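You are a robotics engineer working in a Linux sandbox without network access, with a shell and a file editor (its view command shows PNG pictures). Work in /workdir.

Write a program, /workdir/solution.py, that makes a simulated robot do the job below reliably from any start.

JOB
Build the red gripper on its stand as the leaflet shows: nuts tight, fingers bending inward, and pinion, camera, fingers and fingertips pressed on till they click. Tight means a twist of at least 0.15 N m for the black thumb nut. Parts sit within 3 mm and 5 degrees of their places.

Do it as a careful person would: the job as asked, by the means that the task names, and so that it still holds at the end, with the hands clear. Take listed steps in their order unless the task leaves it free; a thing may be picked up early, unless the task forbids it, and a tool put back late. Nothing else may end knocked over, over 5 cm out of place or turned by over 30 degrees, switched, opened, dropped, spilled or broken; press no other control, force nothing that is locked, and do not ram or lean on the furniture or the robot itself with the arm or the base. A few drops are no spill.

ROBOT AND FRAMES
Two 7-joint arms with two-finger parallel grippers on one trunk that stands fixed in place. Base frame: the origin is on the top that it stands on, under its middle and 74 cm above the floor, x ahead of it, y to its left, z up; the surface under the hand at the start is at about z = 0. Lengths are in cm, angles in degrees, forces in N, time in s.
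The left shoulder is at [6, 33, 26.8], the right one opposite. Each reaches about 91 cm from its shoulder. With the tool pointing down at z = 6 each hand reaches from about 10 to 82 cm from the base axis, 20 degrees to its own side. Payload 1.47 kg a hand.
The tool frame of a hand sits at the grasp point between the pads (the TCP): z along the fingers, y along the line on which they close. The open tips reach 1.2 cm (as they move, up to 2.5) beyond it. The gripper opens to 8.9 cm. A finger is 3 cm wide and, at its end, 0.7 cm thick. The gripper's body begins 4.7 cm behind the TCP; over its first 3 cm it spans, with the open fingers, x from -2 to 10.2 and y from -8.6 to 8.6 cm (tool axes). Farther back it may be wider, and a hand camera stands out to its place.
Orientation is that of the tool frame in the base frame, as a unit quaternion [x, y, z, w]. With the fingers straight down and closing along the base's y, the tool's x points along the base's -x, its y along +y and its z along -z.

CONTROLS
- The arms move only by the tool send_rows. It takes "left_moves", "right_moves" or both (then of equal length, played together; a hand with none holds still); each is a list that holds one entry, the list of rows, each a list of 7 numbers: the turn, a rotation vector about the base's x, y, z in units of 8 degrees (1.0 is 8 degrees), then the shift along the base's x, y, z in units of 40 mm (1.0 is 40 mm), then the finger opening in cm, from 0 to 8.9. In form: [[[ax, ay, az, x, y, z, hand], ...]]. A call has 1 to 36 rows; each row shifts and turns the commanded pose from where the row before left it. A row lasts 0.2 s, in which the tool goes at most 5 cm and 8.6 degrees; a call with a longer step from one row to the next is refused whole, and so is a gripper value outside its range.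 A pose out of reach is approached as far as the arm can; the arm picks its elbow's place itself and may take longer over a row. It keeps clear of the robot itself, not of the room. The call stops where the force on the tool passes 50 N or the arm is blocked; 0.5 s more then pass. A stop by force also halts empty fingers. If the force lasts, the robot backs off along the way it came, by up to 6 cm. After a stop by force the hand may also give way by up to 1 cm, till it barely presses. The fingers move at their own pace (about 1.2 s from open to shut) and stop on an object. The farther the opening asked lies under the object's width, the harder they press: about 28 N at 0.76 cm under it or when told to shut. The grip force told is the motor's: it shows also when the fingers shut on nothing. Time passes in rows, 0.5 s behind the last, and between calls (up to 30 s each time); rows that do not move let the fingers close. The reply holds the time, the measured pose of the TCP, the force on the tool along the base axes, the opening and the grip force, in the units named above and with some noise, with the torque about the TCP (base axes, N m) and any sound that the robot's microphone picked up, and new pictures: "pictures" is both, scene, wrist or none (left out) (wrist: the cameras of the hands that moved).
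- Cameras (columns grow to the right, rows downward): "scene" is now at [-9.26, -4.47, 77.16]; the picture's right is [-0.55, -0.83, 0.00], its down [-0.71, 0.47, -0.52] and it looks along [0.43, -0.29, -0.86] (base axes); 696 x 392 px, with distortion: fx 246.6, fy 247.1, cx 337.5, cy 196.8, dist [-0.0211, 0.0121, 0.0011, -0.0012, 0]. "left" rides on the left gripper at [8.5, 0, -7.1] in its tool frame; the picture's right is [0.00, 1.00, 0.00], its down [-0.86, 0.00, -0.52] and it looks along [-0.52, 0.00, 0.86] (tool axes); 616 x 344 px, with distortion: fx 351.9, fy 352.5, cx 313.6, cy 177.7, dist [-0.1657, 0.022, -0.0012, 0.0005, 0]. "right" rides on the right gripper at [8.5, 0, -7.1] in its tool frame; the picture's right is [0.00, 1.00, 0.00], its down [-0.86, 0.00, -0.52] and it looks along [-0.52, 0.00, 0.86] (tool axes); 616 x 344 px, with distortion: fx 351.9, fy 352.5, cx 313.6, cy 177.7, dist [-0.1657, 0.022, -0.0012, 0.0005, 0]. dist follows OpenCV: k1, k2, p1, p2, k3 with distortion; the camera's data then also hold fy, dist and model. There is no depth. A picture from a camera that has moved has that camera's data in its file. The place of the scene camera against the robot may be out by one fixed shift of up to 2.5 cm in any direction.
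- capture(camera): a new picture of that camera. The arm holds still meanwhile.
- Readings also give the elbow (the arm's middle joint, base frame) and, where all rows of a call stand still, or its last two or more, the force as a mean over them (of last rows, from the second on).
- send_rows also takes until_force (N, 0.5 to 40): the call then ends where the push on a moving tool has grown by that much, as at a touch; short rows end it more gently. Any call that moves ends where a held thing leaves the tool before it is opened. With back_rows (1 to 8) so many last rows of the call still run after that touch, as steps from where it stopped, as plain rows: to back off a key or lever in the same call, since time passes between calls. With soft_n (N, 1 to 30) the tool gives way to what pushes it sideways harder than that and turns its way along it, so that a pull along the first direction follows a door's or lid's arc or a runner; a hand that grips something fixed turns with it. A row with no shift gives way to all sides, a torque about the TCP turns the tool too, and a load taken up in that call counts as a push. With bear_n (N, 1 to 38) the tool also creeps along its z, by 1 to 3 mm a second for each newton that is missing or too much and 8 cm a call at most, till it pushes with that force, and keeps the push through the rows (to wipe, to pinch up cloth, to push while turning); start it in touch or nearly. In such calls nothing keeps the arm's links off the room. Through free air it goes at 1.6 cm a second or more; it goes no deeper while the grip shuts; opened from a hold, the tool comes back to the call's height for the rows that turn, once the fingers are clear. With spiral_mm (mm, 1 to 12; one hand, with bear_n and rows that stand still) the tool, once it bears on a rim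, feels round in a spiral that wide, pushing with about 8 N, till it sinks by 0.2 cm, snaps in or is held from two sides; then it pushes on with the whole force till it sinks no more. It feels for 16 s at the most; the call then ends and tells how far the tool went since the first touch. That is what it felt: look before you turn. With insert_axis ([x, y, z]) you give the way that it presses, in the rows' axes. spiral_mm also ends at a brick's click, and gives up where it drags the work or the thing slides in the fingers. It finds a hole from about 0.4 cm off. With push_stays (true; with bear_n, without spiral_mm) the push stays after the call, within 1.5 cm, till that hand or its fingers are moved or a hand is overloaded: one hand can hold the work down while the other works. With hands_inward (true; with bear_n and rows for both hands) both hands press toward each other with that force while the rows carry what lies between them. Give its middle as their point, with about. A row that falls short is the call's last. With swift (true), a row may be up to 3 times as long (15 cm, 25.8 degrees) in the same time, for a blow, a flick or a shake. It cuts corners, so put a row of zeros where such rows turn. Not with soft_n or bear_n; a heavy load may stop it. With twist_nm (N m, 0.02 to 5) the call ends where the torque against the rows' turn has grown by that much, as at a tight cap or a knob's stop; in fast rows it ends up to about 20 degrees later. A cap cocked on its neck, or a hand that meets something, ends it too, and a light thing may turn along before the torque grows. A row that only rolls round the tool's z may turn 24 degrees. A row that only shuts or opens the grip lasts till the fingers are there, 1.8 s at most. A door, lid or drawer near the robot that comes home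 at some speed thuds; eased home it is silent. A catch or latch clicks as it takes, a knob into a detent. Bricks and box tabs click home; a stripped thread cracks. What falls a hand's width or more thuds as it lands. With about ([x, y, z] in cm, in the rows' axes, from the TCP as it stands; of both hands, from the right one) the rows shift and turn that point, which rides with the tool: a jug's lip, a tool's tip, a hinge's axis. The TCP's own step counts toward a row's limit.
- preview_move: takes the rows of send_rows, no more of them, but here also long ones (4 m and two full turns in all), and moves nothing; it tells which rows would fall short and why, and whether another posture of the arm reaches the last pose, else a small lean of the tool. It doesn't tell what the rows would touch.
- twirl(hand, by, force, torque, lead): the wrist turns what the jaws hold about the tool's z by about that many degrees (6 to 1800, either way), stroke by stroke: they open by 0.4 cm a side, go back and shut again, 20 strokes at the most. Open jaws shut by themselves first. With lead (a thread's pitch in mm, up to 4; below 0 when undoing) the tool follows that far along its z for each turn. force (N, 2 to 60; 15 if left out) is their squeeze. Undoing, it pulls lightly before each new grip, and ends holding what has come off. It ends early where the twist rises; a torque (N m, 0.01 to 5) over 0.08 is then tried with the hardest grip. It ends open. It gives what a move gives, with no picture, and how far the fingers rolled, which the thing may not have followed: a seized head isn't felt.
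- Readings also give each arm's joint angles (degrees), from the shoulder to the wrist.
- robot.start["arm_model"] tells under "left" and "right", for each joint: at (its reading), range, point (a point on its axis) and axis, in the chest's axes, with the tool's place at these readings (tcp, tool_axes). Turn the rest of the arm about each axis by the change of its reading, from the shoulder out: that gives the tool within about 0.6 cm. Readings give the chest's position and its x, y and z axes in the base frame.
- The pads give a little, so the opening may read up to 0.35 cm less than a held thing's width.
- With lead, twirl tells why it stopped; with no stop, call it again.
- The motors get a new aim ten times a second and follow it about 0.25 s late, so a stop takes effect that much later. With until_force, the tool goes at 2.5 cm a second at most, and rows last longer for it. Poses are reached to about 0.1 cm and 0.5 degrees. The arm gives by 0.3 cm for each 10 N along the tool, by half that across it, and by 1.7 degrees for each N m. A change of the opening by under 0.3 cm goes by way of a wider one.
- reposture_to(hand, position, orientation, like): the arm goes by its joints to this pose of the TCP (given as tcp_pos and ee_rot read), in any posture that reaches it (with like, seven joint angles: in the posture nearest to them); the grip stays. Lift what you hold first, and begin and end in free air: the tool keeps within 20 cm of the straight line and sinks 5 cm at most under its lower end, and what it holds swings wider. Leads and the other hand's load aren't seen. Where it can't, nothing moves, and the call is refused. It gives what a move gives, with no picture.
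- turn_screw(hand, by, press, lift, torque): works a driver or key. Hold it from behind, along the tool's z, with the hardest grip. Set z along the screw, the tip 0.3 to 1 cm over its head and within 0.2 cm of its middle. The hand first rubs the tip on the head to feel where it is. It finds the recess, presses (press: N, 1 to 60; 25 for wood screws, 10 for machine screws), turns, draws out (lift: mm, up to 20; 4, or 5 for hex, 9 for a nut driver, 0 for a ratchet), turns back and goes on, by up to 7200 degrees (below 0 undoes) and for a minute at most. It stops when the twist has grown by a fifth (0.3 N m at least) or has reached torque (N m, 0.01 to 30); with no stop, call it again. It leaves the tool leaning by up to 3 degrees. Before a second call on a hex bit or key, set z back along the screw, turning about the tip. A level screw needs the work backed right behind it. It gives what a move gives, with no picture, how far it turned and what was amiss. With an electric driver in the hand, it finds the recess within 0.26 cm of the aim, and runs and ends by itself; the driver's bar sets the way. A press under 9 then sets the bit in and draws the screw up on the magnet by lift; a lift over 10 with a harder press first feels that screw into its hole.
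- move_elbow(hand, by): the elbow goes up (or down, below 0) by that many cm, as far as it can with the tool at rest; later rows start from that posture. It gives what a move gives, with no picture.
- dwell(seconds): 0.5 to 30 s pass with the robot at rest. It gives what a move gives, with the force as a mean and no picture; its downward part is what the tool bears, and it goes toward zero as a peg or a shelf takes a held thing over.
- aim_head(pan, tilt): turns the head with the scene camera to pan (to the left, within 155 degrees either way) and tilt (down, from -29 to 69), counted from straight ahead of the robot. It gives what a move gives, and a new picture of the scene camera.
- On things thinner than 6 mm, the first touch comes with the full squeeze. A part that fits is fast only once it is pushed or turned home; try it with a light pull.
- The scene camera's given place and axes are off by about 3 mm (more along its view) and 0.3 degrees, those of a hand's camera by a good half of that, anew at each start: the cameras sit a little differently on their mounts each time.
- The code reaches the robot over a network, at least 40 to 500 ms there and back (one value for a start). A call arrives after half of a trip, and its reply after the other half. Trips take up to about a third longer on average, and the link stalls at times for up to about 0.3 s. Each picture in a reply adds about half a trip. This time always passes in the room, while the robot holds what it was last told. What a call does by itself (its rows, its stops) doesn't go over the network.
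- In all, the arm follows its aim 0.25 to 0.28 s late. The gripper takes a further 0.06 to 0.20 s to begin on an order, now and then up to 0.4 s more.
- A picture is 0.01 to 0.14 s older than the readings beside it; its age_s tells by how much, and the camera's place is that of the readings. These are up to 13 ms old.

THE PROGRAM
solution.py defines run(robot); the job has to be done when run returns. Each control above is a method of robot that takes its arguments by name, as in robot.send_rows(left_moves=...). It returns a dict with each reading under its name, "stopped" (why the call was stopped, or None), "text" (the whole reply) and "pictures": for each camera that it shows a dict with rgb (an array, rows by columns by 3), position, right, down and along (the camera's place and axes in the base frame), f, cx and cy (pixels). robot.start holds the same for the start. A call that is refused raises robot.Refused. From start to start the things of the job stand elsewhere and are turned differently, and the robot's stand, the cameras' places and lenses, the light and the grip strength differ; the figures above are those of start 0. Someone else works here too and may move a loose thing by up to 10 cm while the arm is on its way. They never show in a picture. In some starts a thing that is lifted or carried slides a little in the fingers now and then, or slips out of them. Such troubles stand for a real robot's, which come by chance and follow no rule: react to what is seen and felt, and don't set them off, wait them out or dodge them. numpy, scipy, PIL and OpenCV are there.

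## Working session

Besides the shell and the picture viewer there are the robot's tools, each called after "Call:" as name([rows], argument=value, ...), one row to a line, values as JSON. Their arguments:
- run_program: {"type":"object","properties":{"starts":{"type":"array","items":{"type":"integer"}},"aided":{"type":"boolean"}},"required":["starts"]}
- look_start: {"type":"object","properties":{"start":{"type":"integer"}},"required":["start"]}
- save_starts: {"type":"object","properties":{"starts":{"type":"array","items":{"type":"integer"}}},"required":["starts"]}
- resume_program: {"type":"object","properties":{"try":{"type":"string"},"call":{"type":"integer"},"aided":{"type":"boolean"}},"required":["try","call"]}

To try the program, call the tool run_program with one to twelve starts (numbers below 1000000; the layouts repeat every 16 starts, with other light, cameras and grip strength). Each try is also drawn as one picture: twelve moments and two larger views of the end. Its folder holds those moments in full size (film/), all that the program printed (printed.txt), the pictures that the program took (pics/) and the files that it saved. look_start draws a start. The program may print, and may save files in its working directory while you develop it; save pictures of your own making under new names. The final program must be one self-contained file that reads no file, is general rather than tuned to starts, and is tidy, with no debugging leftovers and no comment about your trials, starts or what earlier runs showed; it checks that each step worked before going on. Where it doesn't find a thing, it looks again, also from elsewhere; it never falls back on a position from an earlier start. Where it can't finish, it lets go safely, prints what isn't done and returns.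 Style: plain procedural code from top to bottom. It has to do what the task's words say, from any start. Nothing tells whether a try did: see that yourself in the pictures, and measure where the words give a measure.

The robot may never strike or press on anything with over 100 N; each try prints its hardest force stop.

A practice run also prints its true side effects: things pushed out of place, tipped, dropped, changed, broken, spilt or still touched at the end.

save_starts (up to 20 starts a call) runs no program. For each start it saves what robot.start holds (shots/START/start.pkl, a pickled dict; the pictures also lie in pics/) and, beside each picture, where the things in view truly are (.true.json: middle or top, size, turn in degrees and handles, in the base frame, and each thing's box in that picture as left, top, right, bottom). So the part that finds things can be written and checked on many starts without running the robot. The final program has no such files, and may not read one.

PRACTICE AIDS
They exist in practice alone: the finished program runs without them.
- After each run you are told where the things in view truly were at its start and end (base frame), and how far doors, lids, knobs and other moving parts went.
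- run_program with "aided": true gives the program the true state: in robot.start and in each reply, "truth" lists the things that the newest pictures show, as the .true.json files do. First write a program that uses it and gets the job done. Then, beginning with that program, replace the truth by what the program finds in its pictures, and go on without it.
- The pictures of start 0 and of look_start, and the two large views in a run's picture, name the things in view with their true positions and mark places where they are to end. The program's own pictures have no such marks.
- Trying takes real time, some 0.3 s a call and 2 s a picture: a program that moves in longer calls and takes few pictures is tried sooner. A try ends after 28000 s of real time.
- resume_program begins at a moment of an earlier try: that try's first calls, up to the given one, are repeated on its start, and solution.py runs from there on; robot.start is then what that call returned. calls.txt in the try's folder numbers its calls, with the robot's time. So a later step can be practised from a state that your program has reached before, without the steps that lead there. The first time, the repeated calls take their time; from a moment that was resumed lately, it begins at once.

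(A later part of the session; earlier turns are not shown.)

```bash
cd /workdir; cat src/65_work.py | tail -n +331; cat src/90_run.py
```

```text
        w.things = [other for other in things if all(other is not gone for gone in near[:count])]
        stance = count and plan_pick(w, step, thing) or plan_push(w, thing)
        w.things = things
        if stance and not count:
            push_out(w, thing, stance)
            return True
        if stance:
            errand = dict(kind=near[count - 1]["kind"], costs={tier: {} for tier in range(len(TIERS))}, moves=0, slides=0)
            stance = plan_pick(w, errand, near[count - 1])
            if stance and pick_up(w, errand, near[count - 1], stance):
                set_down(w, errand)
            return stance is not None
    return False


def fetch(w, step):
    """Finds a part for this step and takes it in a grip with which it can be put in."""
    kind, tried = step["kind"], np.zeros((0, 2))
    for _ in range(30):
        if w.missing or not candidates(w, kind):
            look_for(w, w.missing.pop() if w.missing else kind)
        if w.held or step["moves"] > 12 or not candidates(w, kind):
            return False
        thing = candidates(w, kind)[0]
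        stance, tried = plan_pick(w, step, thing), np.vstack([tried, thing["pose"][:2, 3]])
        stubborn = (norm(tried - tried[-1]) < 1.5).sum() % 4 == 0
        if (stubborn or not stance) and thing["sharpness"] > 11 and thing["score"] > 0.95 and make_room(w, step, thing):
            continue
        if not stance:
            log("no pick", kind, thing["pose"][:2, 3])
            doubt(thing)
            continue
        stance = pick_up(w, step, thing, stance)
        if stance and (stance["direct"] or not set_down(w, step)) and holding(w):
            return True
    return False


# ---------------------------------------------------------------- putting in

def seat_for(w, step, pose):
    """The tool's pose when the held part is in its place, with the part turned as little as may be from this pose."""
    goal = goal_of(step)
    turn = yaw_of(pose) - yaw_of(goal)
    return goal @ frame(yaw=turn - wrap(turn, period_of(step["kind"]))) @ inverse(w.held["in_hand"])


def bring(w, step):
    """Carries the held part to above its place; returns the stance, or None."""
    hand, kind = w.held["hand"], step["kind"]
    yaws = range(0, 360, 15 if kind in ROUND else 180 if kind in TWO_WAY else 360)
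    grips = [dict(pose=goal_of(step) @ frame(z=0.15, yaw=yaw) @ inverse(w.held["in_hand"]), width=w.held["width"]) for yaw in yaws]
    for grip in grips:
        eye = (grip["pose"] @ MOUNT)[:2, 3]
        grip["cost"] = -(w.stand["pose"][:2, 3] - grip["pose"][:2, 3]) @ (grip["pose"][:2, 3] - eye) / 150
    rise = stack_top(w) + 2.5 - goal_of(step)[2, 3]
    for stance in (stances(w, hand, grips, rise=rise, slack=0.7) or stances(w, hand, grips, rise=rise, slack=0.3))[:4]:
        log("bring", stance["top"][:3, 3], stance["angles"], stance["cost"], stance["room"])
        if travel(w, hand, stance["top"], stance["top_angles"]):
            return stance
        if not holding(w):
            return None
    for costs in step["costs"].values() if not w.held["slid"] else ():
        costs.update({key: cost + 8 for key, cost in costs.items() if key[0] == hand})
    return None


def sight_seat(w, step, bases=()):
    """The tool's pose with the held part in its place, from one picture of both; None if the part has slid or slipped out."""
    if not holding(w):
        return None
    view = look(w, w.held["hand"])
    sight_stand(w, view)
    for base in bases:
        spread = [0.12, 0.08, 1e-4, 1e-4 if base["kind"] in ("servo", "pinion") else 0.3]
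        numbers, support = sight_built(w, view, base, spread, GUIDES.get(base["kind"]))
        if support > 0.35:
            base["pose"] = base["pose"] @ frame(*numbers)
    return None if load_moved(w, view, step) else seat_for(w, step, view["tool"] @ w.held["in_hand"])


def line_up(w, step):
    """Sets the held part just over its place; returns the tool's pose for that place, or None."""
    seat = sight_seat(w, step, [base for base in (step["base"], step.get("beside")) if base and base is not w.stand])
    if seat is None:
        return None
    hand, goal = w.held["hand"], raised(seat, step["depth"] + 0.5)
    if not jump(w, hand, goal, postures(w, hand, goal, seed=joints(w, hand))[0][0]):
        glide(w, hand, goal, 1.0, until_force=5)
    return sight_seat(w, step)


def sink(w, step, seat, height, force):
    """From this height over the seat straight down, slowly at the rim and the bottom, till the push has grown by force.

    Returns how high over the seat the part has stopped."""
    hand, heights = w.held["hand"], [height, height]
    while heights[-1] > -0.3 - force / 25 and len(heights) < 36:
        at_rim = heights[-1] > step["depth"] - 0.25
        heights.append(heights[-1] - (0.05 if at_rim and force < 3 else 0.1 if at_rim or heights[-1] < 0.9 else 0.4))
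    play(w, hand, [raised(seat, height) for height in heights], until_force=force)
    log("  sink", force, tool(w, hand)[:3, 3] - seat[:3, 3], w.read[hand + "_wrist_force"], w.read[hand + "_torque"], bool(w.read["stopped"]), w.heard)
    return tool(w, hand)[2, 3] - seat[2, 3]


def push_on(w, step, left, force):
    """Goes on down from where the part is, this high over its seat, with more force."""
    return sink(w, step, raised(tool(w, w.held["hand"]), -left), left, force)


def lower_in(w, step, seat):
    """Lowers the held part into its place, feeling for the way in; returns how high over the seat it has stopped."""
    hand, depth, kind = w.held["hand"], step["depth"], step["kind"]
    if kind == "slider":
        for aside in (0, -0.04, 0.04, 0, -0.08, 0.08, -0.12, 0.12):
            left = sink(w, step, nudge(aside * goal_of(step)[:3, 1]) @ seat, depth + 0.25, 2)
            if left < depth - 0.2 or not holding(w):
                return push_on(w, step, left, 6) if left > 0.2 and holding(w) else left
    left = sink(w, step, seat, depth + 0.4, 4)
    if left > step["slack"] and holding(w) and "snap" not in w.heard:
        reply = play(w, hand, [w.aim[hand]] * 2, bear_n=10, spiral_mm=3, insert_axis=[0, 0, -1])
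        left = tool(w, hand)[2, 3] - seat[2, 3]
        log("  spiral", tool(w, hand)[:3, 3] - seat[:3, 3], w.heard, extra(reply)[0])
    if kind in CLICKING and left <= step["slack"] and holding(w) and "snap" not in w.heard:
        left = push_on(w, step, left, 12)
    return left


def insert(w, step):
    """Lines the held part up and lowers it into its place. False if it has slid or slipped out, or won't go in."""
    for _ in range(2):
        seat = line_up(w, step)
        if seat is None:
            return False
        hand, w.heard = w.held["hand"], ""
        left = lower_in(w, step, seat)
        if left <= step["slack"] or "snap" in w.heard or not holding(w):
            return holding(w)
        if load_moved(w, look(w, hand), step):
            pose = tool(w, hand) @ w.held["in_hand"]
            return tilt_of(pose) < 4 and norm((pose - goal_of(step))[:3, 3]) < step["slack"]
        glide(w, hand, raised(w.aim[hand], step["depth"] + 2.5 - left), 1.0)
    return False


def push_home(w, step):
    """Pushes a part that has fallen into its place the rest of the way; False if it won't go."""
    hand = w.held["hand"]
    left = (tool(w, hand) - seat_for(w, step, tool(w, hand) @ w.held["in_hand"]))[2, 3]
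    left = push_on(w, step, max(left, 0), 12 if step["kind"] in CLICKING else 4)
    return (left <= step["slack"] or "snap" in w.heard) and holding(w)


def on_axis(in_hand):
    """Whether a roll of the wrist would turn the held part about its own axis."""
    return norm(in_hand[:2, 3]) < 0.18 and norm(in_hand[:2, 2]) < 0.05


def screw_on(w, hand):
    """Turns the nut till it is tight; False if the twist never rose that far."""
    for _ in range(8):
        reply = order(w, "twirl", hand=hand, by=1800, force=15, torque=NUT_TORQUE, lead=0.8)
        log("  twirl", tool(w, hand)[:3, 3], extra(reply))
        w.aim[hand], w.grip[hand], reason = tool(w, hand), opening_of(w, hand), reply["stopped"] or ""
        if "torque asked" in reason or any(float(twist) > 0.85 * NUT_TORQUE for twist in re.findall(r"([\d.]+) N m", reason)):
            return True
    return False


def astray(w, step, pose):
    """The shift along the rails by which a part at this pose lies off its place."""
    rails = w.stand["pose"][:3, 0]
    return rails * (rails @ (pose - place_of(step))[:3, 3])


def slide_home(w, step):
    """Slides the held part, with the slider that it is fixed to, along the rails to its place."""
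    hand = w.held["hand"]
    off = lambda: astray(w, step, tool(w, hand) @ w.held["in_hand"])
    for _ in range(4):
        log("  astray", off(), w.read[hand + "_wrist_force"])
        if norm(off()) < 0.08:
            break
        glide(w, hand, nudge(-off()) @ w.aim[hand], 0.1, until_force=10)
    shift, base = off() - astray(w, step, goal_of(step)), step["base"]
    while base["kind"] in SLIDING:
        base["pose"] = nudge(shift) @ base["pose"]
        base = add_thing(w, base)["base"]


def press_home(w, step, hand):
    """Presses on the top of a mounted part with the shut fingers."""
    corners = SHAPES[step["kind"]]["corners"]
    top = carry(step["pose"], corners[corners[:, 2] > corners[:, 2].max() - 0.01].mean(0))
    grips = [dict(pose=frame(*top, yaw) @ DOWN @ nudge(turn=(0, lean, 0)) @ frame(1.4 * np.sign(lean), 0, -tip_reach(0)),
                  width=0, cost=abs(lean) / 5) for yaw in range(0, 360, 30) for lean in (0, 15, -15)]
    for stance in stances(w, hand, grips, step, rise=4, slack=0)[:3]:
        set_grip(w, hand, 0)
        if travel(w, hand, stance["top"], stance["top_angles"]):
            descend(w, stance, 0.85, 20)
            log("  pressed", w.heard)
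            withdraw(w, stance)
            return


def seated(w, step, hand):
    """Whether a picture shows the part in its place; notes exactly where it is."""
    view = look(w, hand)
    step.update(pose=goal_of(step), built=True)
    add_thing(w, step)
    sight_stand(w, view)
    numbers, support = sight_built(w, view, step, [0.1, 0.1, 1e-4, 1e-4 if step["kind"] in ROUND else 1])
    if support > 0.4:
        step["pose"] = step["pose"] @ frame(*numbers)
    return support > (0.5 if step["kind"] in ("deck", "slider", "cover") else 0.25)


def take_again(w, step, stance, held):
    """Takes hold of a part on the stand again, in the grip that brought it; False if the hand can't get there."""
    hand = stance["hand"]
    shift = nudge((step["pose"] - stance["pose"] @ held["in_hand"])[:3, 3] * [1, 1, 0])
    stance.update(pose=shift @ stance["pose"], top=shift @ stance["top"])
    open_for(w, stance)
    if not travel(w, hand, stance["top"], stance["top_angles"]):
        return False
    if descend(w, stance) > 0.6:
        withdraw(w, stance)
        return False
    set_grip(w, hand, max(0, held["width"] - 1.5))
    lies = inverse(tool(w, hand)) @ step["pose"]
    w.held = dict(held, in_hand=nudge((lies - held["in_hand"])[:3, 3] * [1, 0, 1]) @ held["in_hand"])
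    return True


def fasten(w, step, stance):
    """Tightens or presses home the part that the hand has put in, lets go and looks at it; False if it had to come off."""
    hand, kind, held = stance["hand"], step["kind"], w.held
    tight = kind == "nut" and screw_on(w, hand)
    if kind in SLIDING[1:] and "snap" in w.heard:
        slide_home(w, step)
    let_go(w, stance)
    in_place = seated(w, step, hand)
    if kind in CLICKING and "snap" not in w.heard:
        press_home(w, step, hand)
        in_place = seated(w, step, hand)
    for _ in range(3):
        if kind == "fingertip" and in_place and norm(astray(w, step, step["pose"])) > 0.17 and take_again(w, step, stance, held):
            log("  again")
            slide_home(w, step)
            let_go(w, stance)
            in_place = seated(w, step, hand)
    step["fast"] = tight if kind == "nut" else "snap" in w.heard if kind in CLICKING else in_place
    log("  fastened", step["fast"], in_place)
    if step["fast"] or in_place or step["removals"] > 1 or not take_again(w, step, stance, held):
        return True
    step.update(built=False, removals=step["removals"] + 1)
    forget(w, step)
    return False


def mount(w, step):
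    """Does one step of the leaflet, over again where the part slides, slips out or won't go in."""
    for _ in range(14):
        if not holding(w) and not fetch(w, step):
            return False
        slid, home = w.held["slid"], w.held.pop("home", None)
        stance = home or bring(w, step)
        if stance and (push_home(w, step) if home else insert(w, step)) and fasten(w, step, stance):
            return True
        if stance and norm((tool(w, stance["hand"]) - stance["top"])[:2, 3]) < 2:
            withdraw(w, dict(stance, top=raised(stance["top"], 2)))
        if holding(w) and slid < w.held["slid"] < 3 and (step["kind"] != "nut" or on_axis(w.held["in_hand"])):
            continue
        if holding(w) and not set_down(w, step) and holding(w):
            return False
    return False


# ---------------------------------------------------------------- the job

def new_world(robot):
    w = SimpleNamespace(robot=robot, read=dict(robot.start), arm_model=robot.start["arm_model"],
                        chest=np.array(robot.start["chest position"]), fixed=[obstacle(solid) for solid in trunk_solids()],
                        things=[], clutter=[], ground=np.zeros(GRID.shape[:2], np.int8), stripe=np.inf, stand=None,
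                        held=None, busy=None, rest={}, calibrated=set(), correction={hand: np.eye(4) for hand in OTHER},
                        grip={hand: WIDE for hand in OTHER}, offsets={hand: [np.zeros(3)] for hand in OTHER}, heard="",
                        before=[], hints=[], looked=[], refuted=[], shunned=[], tipped=set(), dropped=set(), missing=[])
    w.aim = {hand: tool(w, hand) for hand in OTHER}
    return w


def look_over_bench(w):
    find_bench(w)
    cells = bench_cells(w)
    w.clutter = [obstacle(box(-300, 300, w.bounds[1, 1] - 38, 400, 0, 27), w.bench)]
    views = list(sweep(w, 33, cells[carry(inverse(w.bench), cells)[:, 1] < w.bounds[1, 1] - 12]))
    learn_bench(w, views)
    find_leaflets(w, views)
    pose = find_stand(w, views)
    if pose is None:
        return False
    w.stand = add_thing(w, dict(kind="stand", pose=pose, built=True))
    for view in views:
        notice(w, view)
    return True


def build(w, steps):
    """Takes the leaflet's steps in their order, as far as they work."""
    for number, step in enumerate(steps):
        if not step.get("built"):
            checkpoint(w, steps, number)
            w.before, w.looked, w.shunned = [], [], []
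            try:
                done = mount(w, step)
            except w.robot.Refused as refusal:
                print("The robot refused a move:", refusal)
                done = False
            if not done:
                return


def stand_back(w, steps):
    """Puts down what a hand may still hold and takes the arm away from the work."""
    if holding(w) and not set_down(w, next(step for step in steps if not step.get("built"))) and holding(w):
        hand = w.held["hand"]
        glide(w, hand, raised(w.aim[hand], -w.aim[hand][2, 3]), until_force=5)
        set_grip(w, hand, w.held["opening"] + 1)
        glide(w, hand, raised(w.aim[hand], 10))
        w.held = None
    if w.busy:
        park(w, w.busy)


def report(steps):
    missing = [step["kind"] for step in steps if not step.get("built")]
    loose = [step["kind"] for step in steps if step.get("built") and not step.get("fast")]
    if missing:
        print("Not done: these parts are not on the stand:", ", ".join(missing))
    if loose:
        print("Not done: these parts may not be tight, clicked in or fully down:", ", ".join(loose))
    if not missing and not loose:
        print("The gripper is built.")


def run(robot):
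    w = new_world(robot)
    if not look_over_bench(w):
        print("Not done: the gripper's stand wasn't found, so nothing was built.")
        return
    steps = leaflet_steps(w.stand)
    build(w, steps)
    stand_back(w, steps)
    report(steps)
```

```bash
cd /workdir; cat src/60_grasp.py; cat src/20_models.py
```

```text
# ---------------------------------------------------------------- choosing a grip and a stance

# The pinches of each part: the axis along which the fingers close, the width, the patch that they touch (the x and y of
# its middle, half its length, its bottom and top) and a cost. Those that cost 5 or more serve only to move a part about.
PINCHES = {
    "driver": [(0, 1.16, 0, 0, 1.68, 1.85, 3.16, 0), (1, 3.36, 0, 0, 0.58, 1.85, 3.16, 2)],
    "servo": [(1, 2.16, 0, 0, 1.98, 1.85, 3.36, 0), (0, 3.96, 0, 0, 1.08, 1.85, 3.36, 2)],
    "sleeve": [(1, 1.38, 0, 0, 0, 0.5, 2.19, 0)],
    "deck": [(1, 5.0, 0, 0, 1.5, 0.2, 1.56, 0), (1, 7.8, 6.15, 0, 0.45, 0.15, 0.6, 7), (1, 7.8, -6.15, 0, 0.45, 0.15, 0.6, 7)],
    "pinion": [(1, 2.0, 0, 0, 0, 0.28, 0.86, 0)],
    "slider": [(1, 1.18, 0, 0, 0.59, 1.15, 3.02, 0), (0, 1.18, 0, 0, 0.59, 1.15, 3.02, 3),
               (1, 2.9, 0, -0.65, 0.9, 0.15, 0.86, 5), (1, 1.14, 3.5, -1.53, 1.0, 0.15, 0.86, 6)],
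    "cover": [(1, 5.0, 0, 0, 1.5, 0.15, 0.79, 0), (1, 7.8, 6.15, 0, 0.45, 0.15, 0.79, 7), (1, 7.8, -6.15, 0, 0.45, 0.15, 0.79, 7)],
    "nut": [(1, 2.0, 0, 0, 0, 0.8, 1.96, 0)],
    "camera": [(1, 2.14, 0, 0, 0, 0.4, 1.32, 0)],
    "finger": [(1, 2.16, 0, 0, 1.08, 0.45, 1.77, 0), (1, 1.36, 1.11, 0, 0.39, 4.55, 5.7, 5), (0, 0.78, 1.11, 0, 0.68, 4.55, 5.7, 5)],
    "fingertip": [(0, 1.48, 0, 0, 1.03, 0.3, 1.98, 0), (1, 2.06, 0, 0, 0.74, 0.3, 1.98, 0)],
}
# The grips that are tried, first the plain ones and then all: leans, shifts along the pads, lifts, and the slack of the fingers.
TIERS = [((0, 15, -15), (0,), (0,), 1.0), ((0, 15, -15, 30, -30, -36, 45, 58), (0, 0.45, -0.45, 0.9, -0.9), (0, 0.7), 0.6)]


def tilt_of(pose):
    return np.degrees(np.arccos(np.clip(pose[2, 2], -1, 1)))


def pad_floor(grip, width):
    """The height of the fingertips' lowest corner."""
    return carry(grip, [[-1.55, 0, tip_reach(width)], [1.55, 0, tip_reach(width)]])[:, 2].min()


def grips_on(kind, pose, leans, shifts, lifts):
    """Tool poses that grip the part at this pose; those with the same key hold it alike."""
    own, grips = [obstacle(solid, pose) for solid in SHAPES[kind]["solids"]], []
    spinning = kind in ROUND and abs(pose[2, 2]) > 0.98
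    for number, (axis, width, x, y, half, bottom, top, cost) in enumerate(PINCHES[kind]):
        closing = np.cross(pose[:3, 2], [0, 0, 1]) if kind in ROUND and not spinning else pose[:3, axis]
        if abs(closing[2]) > 0.12:
            continue
        patch = carry(pose, [[x + along * axis, y + along * (1 - axis), z]
                             for along in np.linspace(-half, half, 5) for z in np.linspace(bottom, top, 9)])
        floor, tip, found = max(0.15, patch[:, 2].min() * (pose[2, 2] > 0.99)), tip_reach(width), []
        for turn, lean, shift, lift in product((0,) if spinning else (0, 180), leans, shifts, lifts):
            grip = (frame(*patch.mean(0), np.degrees(np.arctan2(-closing[0], closing[1])) + turn) @ DOWN
                    @ nudge(turn=(0, lean, 0)) @ frame(1.8 * np.sin(np.radians(lean)) + shift, 0, -tip))
            grip = raised(grip, max(floor, patch[:, 2].min() - 1.0) + lift - pad_floor(grip, width))
            inside = carry(inverse(grip), patch)
            bite = np.minimum(1.5 - np.abs(inside[:, 0]), tip - inside[:, 2]).max()
            if bite > 0.25:
                found.append(dict(pose=grip, width=width, point=carry(inverse(pose), patch.mean(0)),
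                                  key=(number, 0 if kind in TWO_WAY and tilt_of(pose) < 8 and not x else turn, lean, shift, lift),
                                  cost=cost + abs(lean) / 6 + 1.5 * abs(shift) + lift + 0.5 / bite))
        if found:
            free = gaps(placed_balls(np.array([grip["pose"] for grip in found]), hand_balls(width + 0.4)), own) > 0.05
            grips += [grip for grip, clear in zip(found, free) if clear]
    spins = [frame(*pose[:2, 3], 0, yaw) @ frame(*-pose[:2, 3]) for yaw in range(0, 360, 15 if spinning else 360)]
    return [dict(grip, pose=spin @ grip["pose"]) for grip in grips for spin in spins]


def face_pairs(kind, pose):
    """Each pair of parallel faces on a part: a frame between them with y across, the width, and points of their common patch."""
    for solid, axis in product(SHAPES[kind]["solids"], (0, 2) if kind in ROUND else (0, 1, 2)):
        low, high = solid.min((0, 1)), solid.max((0, 1))
        across, width = np.eye(3)[axis], (high - low)[axis]
        points = np.array(list(product(*np.linspace(low, high, 15)[1:-1].T))) * (1 - across) + across * (low + high) / 2
        points = np.unique(points[np.maximum(*[depth_in([faces(solid)], points + side * width * across) for side in (0.5, -0.5)]) < 0.01], axis=0)
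        for spin in range(0, 180, 30) if kind in ROUND and not axis else (0,):
            if 0.55 < width < 8 and len(points) > 8 and np.ptp(points, axis=0).max() > 0.5:
                middle = nudge(points.mean(0), [(0, 0, 90), (0, 0, 0), (90, 0, 0)][axis])
                yield pose @ frame(yaw=spin) @ middle, width, carry(inverse(middle), points)


def free_grips(w, thing):
    """Tool poses that grip a part however it lies, with room for the fingers to go in and for the hand to go straight up."""
    kind, back, grips = thing["kind"], inverse(thing["pose"]), []
    for middle, width, patch in face_pairs(kind, thing["pose"]):
        found, tip = [], tip_reach(width)
        for roll, turn in product(range(0, 360, 15), (0, 180)):
            turned = nudge(turn=(0, roll, 0)) @ frame(yaw=turn)
            points, lean = carry(inverse(turned), patch), 180 - tilt_of(middle @ turned)
            for share, bite in product((0, 0.5, -0.5, 1, -1), (0.4, 0.8, 1.3)) if lean < 64 else ():
                shift = share * (np.abs(points[:, 0]).max() + 0.5)
                depths = points[np.abs(points[:, 0] - shift) < 1.3, 2]
                if len(depths) and bite < np.ptp(depths) + 0.5:
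                    pose = middle @ turned @ frame(shift, 0, depths.min() + bite - tip)
                    lever = norm((carry(pose, [0, 0, tip - bite]) - middle_of(kind, thing["pose"]))[:2])
                    found.append(dict(pose=pose, width=width, point=carry(back, middle[:3, 3]), key=(len(grips), len(found)),
                                      cost=3 + lean / 8 + 1 / bite + 2 * abs(share) + 0.5 * lever))
        poses = np.array([grip["pose"] for grip in found]).reshape(-1, 4, 4)
        balls, free = hand_balls(width + 0.5), np.ones(len(poses), bool)
        for distance in (0, 0.6, 1.3, 2.5, 5) if found else ():
            free &= gaps(placed_balls(backed(poses, distance, 0), balls), thing["obstacles"]) > 0.05
            placed = placed_balls(raised(poses, distance), balls)
            free &= (gaps(placed, surroundings(w, thing)) > 0.08) & ((placed[..., 2] - placed[..., 3]).min(1) > 0.1)
        grips += [grip for grip, clear in zip(found, free) if clear]
    return sorted(grips, key=lambda grip: grip["cost"])[:800]


def backed(poses, distance, plumb):
    """The tool drawn back from these poses: straight up as far as plumb, and then along its own axis."""
    up = min(distance, plumb)
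    return raised(poses, up) @ frame(z=up - distance)


def stances(w, hand, grips, skip=None, rise=7.0, slack=1.0, plumb=np.inf):
    """The ways in which this arm can come down to these grips, the easiest first."""
    obstacles, found = surroundings(w, skip), []
    grips = [grip for grip in grips if norm(carry(grip["pose"], [0, 0, -28])[:2] - SHOULDERS[hand]) < 74]
    for width in {grip["width"] for grip in grips}:
        chosen, balls = [grip for grip in grips if grip["width"] == width], hand_balls(width + slack)
        poses = np.array([grip["pose"] for grip in chosen])
        room_behind = lambda poses, distance: room_for_hand(w, hand, backed(poses, distance, plumb), balls, obstacles)
        room = room_behind(poses, 0)
        for distance in (0.9, 1.8, 3, 5, rise):
            if distance <= rise and (room > 0.08).any():
                room[room > 0.08] = np.minimum(room[room > 0.08], room_behind(poses[room > 0.08], distance))
        live = np.flatnonzero(room > 0.08)
        if not len(live):
            continue
        rises, lofty = rise + np.array([0, 2, 4, 7, 11]), np.zeros((5, len(poses)))
        lofty[:, live] = np.minimum.accumulate([room_behind(poses[live], distance) > 0.08 for distance in rises])
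        lofty[:, live] *= np.minimum([room_behind(poses[live], distance) for distance in rises], 2.0)
        rises = rises[(lofty - 0.03 * rises[:, None]).argmax(0)]
        tops = np.array([backed(pose, distance, plumb) for pose, distance in zip(poses, rises)])
        for style, penalty in STYLES:
            if not len(live):
                break
            low, low_spare = postures(w, hand, poses[live], style)
            high, high_spare = postures(w, hand, tops[live], seed=low)
            spare = np.minimum(low_spare, high_spare)
            clear = np.minimum(room_for_arm(w, hand, low, obstacles), room_for_arm(w, hand, high, obstacles))
            good = (spare > 3) & (clear > 0.8)
            for k, index in zip(np.flatnonzero(good), live[good]):
                cost = (chosen[index]["cost"] + penalty + 1 / (room[index] + 0.1) + 12 / spare[k] + 1 / clear[k]
                        + 2 * (2 - lofty[:, index].max()) + max(0, low[k, 0] - 50) / 8)
                found.append(dict(chosen[index], hand=hand, cost=cost, room=room[index], slack=slack, angles=low[k],
                                  rise=rises[index], plumb=plumb, top=tops[index], top_angles=high[k]))
            live = live[~good]
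    return sorted(found, key=lambda stance: stance["cost"] + effort(w, stance))


def effort(w, stance):
    """The cost of getting to a stance; high where the arm has failed at a posture like it."""
    hand, angles = stance["hand"], stance["top_angles"]
    misses = [np.abs(angles - failed) for other, failed in w.shunned if other == hand]
    failures = sum((miss[:6].max() < 15) + (miss.max() < 25) for miss in misses)
    return np.abs((angles - joints(w, hand)) * [1, 1, 1, 1, 1, 1, 0.4]).max() / 100 + (hand != w.busy) + 4 * failures


def mounting_costs(w, step, tier):
    """For each hand and way of holding the part, how hard it is to put it in."""
    if tier not in step["costs"]:
        leans, shifts, lifts, slack = TIERS[tier]
        centred = step["kind"] == "nut"
        grips = grips_on(step["kind"], goal_of(step), (0,) if centred else leans[:3], (0,) if centred else shifts, lifts)
        grips, costs = [grip for grip in grips if PINCHES[step["kind"]][grip["key"][0]][-1] < 5], {}
        for hand in OTHER:
            for stance in stances(w, hand, grips, rise=step["depth"] + 3, slack=0.7):
                costs[hand, stance["key"]] = min(stance["cost"], costs.get((hand, stance["key"]), 99))
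        step["costs"][tier] = costs
    return step["costs"][tier]


def period_of(kind):
    """The turn about its own axis after which a part looks the same again."""
    return 1e-6 if kind in ROUND else 180 if kind in TWO_WAY else 360


def symmetries(kind):
    spins = [frame(yaw=yaw) for yaw in range(0, 360, 15 if kind in ROUND else 180 if kind in TWO_WAY else 360)]
    flip = frame(z=SHAPES[kind]["corners"][:, 2].max()) @ DOWN
    return spins + [spin @ flip for spin in spins if kind in REVERSIBLE]


def setting(kind, in_hand, width, overhang=0.35):
    """The most upright way to put the held part on the bench: the part's resting pose and the tool's, or None.

    The fingertips may reach below the part by overhang."""
    for rest in sorted(RESTS[kind], key=tilt_of):
        grips = rest @ np.array(symmetries(kind)) @ inverse(in_hand)
        grips = grips[(np.abs(grips[:, 2, 1]) < 0.15) & (grips[:, 2, 2] < 0) & (grips[:, 2, 0] > -0.6) & (grips[:, 2, 0] < 0.88)]
        grip = max(grips, key=lambda grip: min(pad_floor(grip, width), 0.1) - abs(grip[2, 1]), default=None)
        if grip is not None and pad_floor(grip, width) > -overhang:
            return rest, raised(grip, max(0, 0.1 - pad_floor(grip, width)))
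    return None


def plan_pick(w, step, thing, near=None):
    """The best stance in which to take this part, or None. It is direct if the part can be put in as it is then held;
    otherwise the part has to be set down elsewhere first, and more upright if it has tipped over."""
    kind, pose, best, tilts, perched = thing["kind"], thing["pose"], None, {}, thing.get("perched")
    rise = max(7, stack_top(w) + 1.5 - min(solid["low"][2] for solid in thing["obstacles"])) if perched else 7
    close = lambda grip: near is None or (norm((grip["pose"] - near["pose"])[:3, 3]) < 2 and norm(turn_between(grip["pose"], near["pose"])) < 12)
    for tier, (leans, shifts, lifts, slack) in enumerate(TIERS):
        choices = [(grips_on(kind, pose, leans, shifts, lifts), np.inf if perched else 0.9), (free_grips(w, thing) if perched and tier else [], 0)]
        costs = mounting_costs(w, step, tier)
        for stance in [stance for hand, (grips, plumb) in product([near["hand"]] if near else OTHER, choices)
                       for stance in stances(w, hand, filter(close, grips), thing, rise, slack, plumb)]:
            key = stance["key"]
            if key not in tilts:
                way = setting(kind, inverse(stance["pose"]) @ pose, stance["width"])
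                tilts[key] = tilt_of(way[0]) if way else np.inf
            mounting = costs.get((stance["hand"], key), np.inf) if tilt_of(pose) < 8 else np.inf
            moving = min(costs.values(), default=20) + 7 + tilts[key] / 4 + 2 * step["moves"]
            stance.update(direct=mounting < moving, tilt=tilts[key], total=stance["cost"] + effort(w, stance) + min(mounting, moving))
            if stance["total"] < (best["total"] if best else np.inf):
                best = stance
        if best and best["direct"] and best["total"] < 10:
            break
    return best


def plan_push(w, thing):
    """The best stance from which the side of the shut fingers can push this part to where it has more room, or None."""
    corners, obstacles, pushes = carry(thing["pose"], SHAPES[thing["kind"]]["corners"]), surroundings(w, thing), []
    middle, tip = middle_of(thing["kind"], thing["pose"]), tip_reach(0)
    for yaw in range(0, 360, 10):
        way = frame(yaw=yaw)[:3, 0]
        room = gaps(np.array([np.c_[corners + gone * way, np.zeros(len(corners))] for gone in range(9)]), obstacles)
        room, spot = room[:room.argmax() + 1], middle + way * (((corners - middle) @ way).min() - 2)
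        if room.min() > min(0.3, room[0] - 0.1) and room[-1] > room[0] + 0.8:
            for turn, lean, inset in product((0, 180), (0, 45, -45, 52, -52), (0.55, 0.2)):
                pose = frame(*spot[:2], 0, yaw + turn) @ DOWN @ nudge(turn=(lean, 0, 0)) @ frame(z=inset - tip)
                pose = raised(pose, 0.17 + 0.7 * abs(pose[2, 1]) - carry(pose, [0, 0, tip])[2])
                pushes.append(dict(pose=pose, width=0, shove=(len(room) - 0.6) * way, cost=-4 * room[-1] - 10 * inset))
    options = [stance for hand in OTHER for stance in stances(w, hand, pushes, thing, slack=0, plumb=0.9)]
    for stance in sorted(options, key=lambda stance: stance["cost"] + effort(w, stance)):
        path = [nudge(share * stance["shove"]) @ pose for share in np.linspace(0, 1, 5) for pose in (stance["pose"], stance["top"])]
        if room_for_hand(w, stance["hand"], path, hand_balls(0), obstacles).min() > 0.08:
            return stance
    return None


def goal_of(step):
    """Where the part belongs; a slider midway between its rail and the pinion."""
    base = step["base"]["pose"]
    aside = carry(inverse(base), step["beside"]["pose"][:3, 3])[1] / 2 if "beside" in step else 0
    return base @ frame(y=aside) @ step["offset"]


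def place_of(step):
    """Where the leaflet has the part, counted from the stand alone."""
    return place_of(step["base"]) @ step["offset"] if "base" in step else step["pose"]


def leaflet_steps(stand):
    """The leaflet's steps: each part, what it goes onto and where, and how far it slides on."""
    def step(kind, base, offset, depth, **more):
        slack = 0.8 if kind == "nut" else 0.55 * depth if kind in CLICKING else 0.35
        return dict(kind=kind, base=base, offset=offset, depth=depth, slack=slack, costs={}, slides=0, moves=0, removals=0, **more)

    servo = step("servo", stand, frame(-1, 0, HOUSING_TOP - 1.4), 1.4)
    deck = step("deck", stand, frame(z=DECK_BOTTOM), STUD_TOP - DECK_BOTTOM)
    pinion = step("pinion", servo, frame(1, 0, DECK_FLOOR - HOUSING_TOP + 1.4), 0.8)
    sliders = [step("slider", deck, frame(yaw=yaw) @ frame(-3.5, 0, DECK_FLOOR - DECK_BOTTOM), 1.0, beside=pinion) for yaw in (0, 180)]
    cover = step("cover", stand, frame(z=COVER_BOTTOM), 2.05)
    fingers = [step("finger", slider, frame(z=COVER_TOP + 0.14 - DECK_FLOOR), 1.14) for slider in sliders]
    return [step("driver", stand, frame(3.6, 0, HOUSING_TOP - 1.4), 1.4), servo,
            *[step("sleeve", stand, frame(x, y, HOUSING_TOP), STUD_TOP - HOUSING_TOP) for x, y in STUDS],
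            deck, pinion, *sliders, cover,
            *[step("nut", stand, frame(x, y, COVER_TOP), STUD_TOP - COVER_TOP) for x, y in STUDS],
            step("camera", cover, frame(z=0.79), 0.64), *fingers,
            *[step("fingertip", finger, frame(1.11, 0, 4.37), 1.33) for finger in fingers]]
# ---------------------------------------------------------------- the kit, measured in cm

NUT_TORQUE = 0.22
STUDS = [(-6.2, 3.1), (6.2, 3.1), (-6.2, -3.1), (6.2, -3.1)]
HOUSING_TOP, DECK_BOTTOM, DECK_FLOOR, COVER_BOTTOM, COVER_TOP, STUD_TOP = 3.77, 5.97, 6.57, 7.57, 8.37, 9.55


def eared_plate(z0, z1):
    ear = np.array([[4.6, -2.5], [5.7, -3.9], [6.6, -3.9], [7, -3.5], [7, 3.5], [6.6, 3.9], [5.7, 3.9], [4.6, 2.5]])
    return [box(-4.65, 4.65, -2.5, 2.5, z0, z1), prism(ear, z0, z1), prism(-ear, z0, z1)]


def ring(radius, z):
    return loop(circle(radius, corners=12), z)


def tube(radius, height, bore):
    return shape([prism(circle(radius), 0, height)], [loop(circle(bore, corners=12), z) for z in (0, height)])


STAND = shape(
    [box(-8.45, 8.45, -5.47, 5.47, 0, 0.72), prism(circle(3.13), 0.72, 1.37)] + eared_plate(2.0, HOUSING_TOP)
    + [prism(circle(0.24, x, y, 12), HOUSING_TOP, STUD_TOP) for x, y in STUDS]
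    + [prism(circle(0.39, x, y, 12), 0.72, 1.04) for x in (-7.7, 7.7) for y in (-4.7, 4.7)],
    [loop(rectangle(-3.07, 1.07, -1.17, 1.17), HOUSING_TOP), loop(rectangle(2.93, 4.27, -1.77, 1.77), HOUSING_TOP)],
    0.25)
POCKETS = [faces(box(-3.07, 1.07, -1.17, 1.17, HOUSING_TOP - 1.4, HOUSING_TOP)), faces(box(2.93, 4.27, -1.77, 1.77, HOUSING_TOP - 1.4, HOUSING_TOP))]
LEAFLET = shape([prism(rectangle(-21.3, 21.3, 0, 19), 0, 27, rectangle(-21.3, 21.3, 14.5, 14.8))], spacing=1.0)
SHAPES = {
    "driver": shape([box(-0.58, 0.58, -1.68, 1.68, 0, 3.16)],
                    [loop(rectangle(-0.58, 0.58, -1.68, 1.68), z) for z in (0.47, 2.23)]),
    "servo": shape([box(-1.98, 1.98, -1.08, 1.08, 0, 3.36), prism(circle(0.3, 1, 0, 12), 3.36, 5.0)],
                   [loop(rectangle(-1.98, 1.98, -1.08, 1.08), z) for z in (0.66, 2.56)]),
    "sleeve": tube(0.69, 2.19, 0.33),
    "deck": shape(eared_plate(0, 0.6) + [prism(circle(0.73, x, y, 20), 0.6, 1.58) for x, y in STUDS]
                  + [prism(side * rectangle(-5.2, 5.2, 2.17, 2.5), 0.6, 1.56) for side in (1, -1)],
                  [loop(circle(0.3, x, y, 12), z) for x, y in STUDS for z in (0, 1.58)]
                  + [loop(circle(0.49, corners=16), z) for z in (0, 0.6)], 0.25),
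    "pinion": tube(0.96, 0.86, 0.32),
    "slider": shape([box(-1.0, 0.9, -2.1, 0.8, 0, 0.86), box(0.85, 5.5, -2.1, -0.96, 0, 0.86),
                     box(-0.59, 0.59, -0.59, 0.59, 0.86, 3.02)]),
    "cover": shape(eared_plate(0, 0.79) + [prism(circle(0.39, corners=16), 0.79, 1.43)],
                   [loop(circle(0.31, x, y, 12), z) for x, y in STUDS for z in (0, 0.79)]
                   + [loop(side * rectangle(2.35, 4.65, -0.7, 0.7), z) for side in (1, -1) for z in (0, 0.79)], 0.25),
    "nut": shape([prism(circle(0.56), 0, 0.81), prism(circle(1.0), 0.81, 1.96)],
                 [loop(circle(0.33, corners=12), z) for z in (0, 1.96)]),
    "camera": shape([prism(circle(1.07), 0, 1.32), prism(circle(1.07), 1.32, 1.53, circle(0.93))],
                    [loop(circle(0.57, corners=20), 1.53), loop(circle(0.38, corners=12), 1.53)]),
    "finger": shape([box(-1.08, 1.08, -1.08, 1.08, 0, 1.77),
                     prism(rectangle(-1.08, 0.96, -1.08, 1.08), 1.77, 4.37, rectangle(0.54, 1.67, -0.85, 0.85)),
                     box(0.72, 1.5, -0.68, 0.68, 4.37, 5.7)]),
    "fingertip": shape([box(-0.74, 0.74, -1.03, 1.03, 0, 1.98)]),
    "brass nut": shape([prism(circle(0.55), 0, 0.7), prism(circle(0.97), 0.7, 1.7)], [ring(0.3, 1.7)]),
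    "stand": STAND,
}
SHAPES["driver"]["weights"][SHAPES["driver"]["points"][:, 2] > 2.4] *= 0.3
# What shows of a built part where the next one goes onto it, if that is but a little of it.
GUIDES = {"servo": shape([prism(circle(0.31, 1, 0, 20), 4.0, 4.9, circle(0.22, 1, 0, 20))], spacing=0.05)}
COUNTS = {"driver": 1, "servo": 1, "sleeve": 4, "deck": 1, "pinion": 1, "slider": 2, "cover": 1, "nut": 4, "camera": 1,
          "finger": 2, "fingertip": 2}
ROUND = ("sleeve", "pinion", "nut", "camera", "brass nut")
TWO_WAY = ("driver", "deck", "cover", "fingertip")
REVERSIBLE = ("sleeve", "pinion")
CLICKING = ("pinion", "camera", "finger", "fingertip")
SLIDING = ("slider", "finger", "fingertip")
TINTS = {"driver": ("green", "grey"), "servo": ("purple", "dark"), "sleeve": ("grey",), "deck": ("grey",),
         "pinion": ("yellow",), "slider": ("yellow",), "cover": ("red",), "nut": ("dark",), "camera": ("grey",),
         "finger": ("red",), "fingertip": ("dark",), "brass nut": ("yellow",)}
# Two rings on a part's top, and the bounds of how much brighter the first is than the second.
CONTRASTS = {"nut": [(ring(0.62, 1.96), ring(0.08, 1.96), 0.12, 9), (ring(0.55, 1.96), ring(0.8, 1.96), -0.25, 0.25)],
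             "camera": [(ring(0.47, 1.53), ring(0.85, 1.53), 0.55, 9), (ring(0.98, 1.45), ring(0.85, 1.53), -9, 0.08)],
             "sleeve": [(ring(0.5, 2.19), ring(0.08, 2.19), 0.2, 9), (ring(0.5, 2.19), ring(0.95, 2.19), -0.25, 0.9)],
             "fingertip": [(ring(0.5, 1.98), ring(0.08, 1.98), -0.1, 0.1)]}
```

```bash
cd /workdir; grep -n "^def " src/55_find.py | tr '\n' ' '; echo; sed -n '/^def add_thing/,$p' src/55_find.py
```

```text
5:def shadow_of(solid, eye): 11:def paint(mask, low, scale, outlines): 17:def grown(mask, size): 21:def smoothed(values, weight, size): 30:def open_bench(w, view, points): 44:def morph(mask, how, size): 48:def tints_of(light, blue, green): 56:def lay_flat(w, view, scale=SCALE, spread=1.25): 99:def stand_drift(w, view): 107:def on_map(flat, layer, points): 113:def learn_bench(w, views): 124:def covered_map(w, layers): 134:def covered_rectangles(w, points, covered, length, depth, yaws, count): 150:def find_leaflets(w, views): 159:def find_stand(w, views): 173:def resting_poses(kind): 197:def outlines_of(kind, pose, eye): 201:def middle_of(kind, pose): 206:def sure_outlines(kind, pose, eye): 213:def likeness(patch, kind, pose): 224:def placings(patch, kind, rest): 254:def markings(flat, kind, pose): 278:def name_blob(flat, blob, kinds, tipped): 308:def cover_of(flat, kind, pose): 314:def parts_in(flat, tipped=()): 336:def add_thing(w, thing): 342:def forget(w, thing): 346:def among(thing, things): 350:def loose_things(w): 354:def built_things(w): 358:def note_clutter(w, flat): 375:def follow(w, flat, thing): 390:def merit_of(part): 395:def apart(first, second): 399:def lies_in(first, second): 405:def enter(w, part, fresh): 419:def notice(w, view): 
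def add_thing(w, thing):
    thing["obstacles"] = [obstacle(solid, thing["pose"]) for solid in SHAPES[thing["kind"]]["solids"]]
    w.things = [other for other in w.things if other is not thing] + [thing]
    return thing


def forget(w, thing):
    w.things = [other for other in w.things if other is not thing]


def among(thing, things):
    return any(thing is other for other in things)


def loose_things(w):
    return [thing for thing in w.things if not thing.get("built")]


def built_things(w):
    return [thing for thing in w.things if thing.get("built")]


def note_clutter(w, flat):
    """Marks on the ground map where the bench is bare (-1) and where something unnamed stands (1)."""
    named = np.any([cover_of(flat, thing["kind"], thing["pose"]) for thing in w.things], axis=0)
    strange = morph(flat["odd"] & ~grown(named, 5), cv2.MORPH_OPEN, 5)
    count, labels = cv2.connectedComponents(np.uint8(on_map(flat, strange, GRID)))
    for label in range(1, count):
        blob = labels == label
        w.ground[blob & (w.ground == 0) if (w.ground[blob] > 0).any() else blob] = 1
    w.ground[on_map(flat, (flat["bare"] | flat["painted"]) & ~grown(strange, 1) | named, GRID)] = -1
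    count, labels, stats = cv2.connectedComponentsWithStats(np.uint8(w.ground > 0))[:3]
    w.clutter = []
    for label in np.flatnonzero(stats[1:, cv2.CC_STAT_AREA] > 2) + 1:
        middle, size, yaw = cv2.minAreaRect(np.float32(GRID[labels == label][:, :2]))
        length, width = np.array(size) / 2 + 0.4
        w.clutter.append(obstacle(box(-length, length, -width, width, 0, min(10, 2.4 * min(length, width))), frame(*middle, 0, yaw)))


def follow(w, flat, thing):
    """The known part as this view shows it, fitted from its known pose."""
    view, kind = flat["view"], thing["kind"]
    sharpness = view["focal"][0] / norm(thing["pose"][:3, 3] - view["pose"][:3, 3])
    blockers = flat["blockers"] + [(SHAPES[other["kind"]]["planes"], other["pose"]) for other in w.things if other is not thing
                                   and not other.get("built") and norm(other["pose"][:3, 3] - thing["pose"][:3, 3]) < 10]
    pose, support = max((fit_standing([view], SHAPES[kind], thing["pose"], blockers, (1, 1, 10), (reach * sharpness, 4, 3, 2, 1.5))
                         for reach in (0.25, 0.5)), key=lambda pair: pair[1])
    marks = markings(flat, kind, pose)
    if kind in ("sleeve", "servo") or thing["sharpness"] > 11:
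        marks = max(marks, 0.3 * marks)
    return dict(kind=kind, pose=pose, support=support, marks=marks, agreement=0.7, score=0.35 + support + marks,
                scores={kind: 0.35 + support + marks}, sharpness=sharpness)


def merit_of(part):
    """How much a sighting counts against others in the same place: more for a big part and for a close view."""
    return part["score"] + 0.025 * min(part["sharpness"], 20) + 0.035 * np.ptp(SHAPES[part["kind"]]["corners"], axis=0).max()


def apart(first, second):
    return norm((middle_of(first["kind"], first["pose"]) - middle_of(second["kind"], second["pose"]))[:2])


def lies_in(first, second):
    """Whether a good share of the first part would be inside the second."""
    points = carry(first["pose"], SHAPES[first["kind"]]["points"]) * [1, 1, 0.3] + [0, 0, 0.2]
    return (depth_in(SHAPES[second["kind"]]["planes"], carry(inverse(second["pose"]), points)) < 0).mean() > 0.2


def enter(w, part, fresh):
    """Adds a sighting to the list of loose things, unless a better one claims its place; fresh are those of the same view."""
    part["score"] -= 0.1 * sum(thing["kind"] == part["kind"] and apart(thing, part) < 1.5
                               and abs(tilt_of(thing["pose"]) - tilt_of(part["pose"])) < 20 for thing in w.refuted)
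    part["merit"] = merit_of(part)
    rivals = [thing for thing in loose_things(w) if apart(thing, part) < 1.4
              or apart(thing, part) < 12 and (lies_in(part, thing) or lies_in(thing, part))]
    stale = lambda thing: part["sharpness"] > 14 and thing["kind"] == part["kind"] and not among(thing, fresh)
    if part["score"] > 0.8 and all(stale(thing) or part["merit"] > thing["merit"] for thing in rivals):
        for thing in rivals:
            forget(w, thing)
        add_thing(w, part)


def notice(w, view):
    """Brings the list of loose things up to date with this view; returns the parts that it shows."""
    flat, found = lay_flat(w, view), []
    for thing in loose_things(w):
        cover, corners = cover_of(flat, thing["kind"], thing["pose"]), carry(thing["pose"], SHAPES[thing["kind"]]["corners"])
        if thing.get("perched") or not cover.any() or clear_sight(w, view, corners).mean() < 0.6:
            continue
        if flat["odd"][cover].mean() < 0.15 and (flat["bare"] | flat["painted"])[cover].mean() > 0.6:
            forget(w, thing)
            w.hints.append((thing["kind"], thing["pose"][:3, 3]))
        elif norm(thing["pose"][:3, 3] - view["pose"][:3, 3]) < 32:
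            part = follow(w, flat, thing)
            thing["merit"] = min(thing["merit"], merit_of(part) + 0.2)
            if part["sharpness"] > 14:
                found.append(part)
    found += parts_in(flat, w.tipped)
    for part in found:
        enter(w, part, found)
    note_clutter(w, flat)
    return [part for part in found if among(part, w.things)]
```

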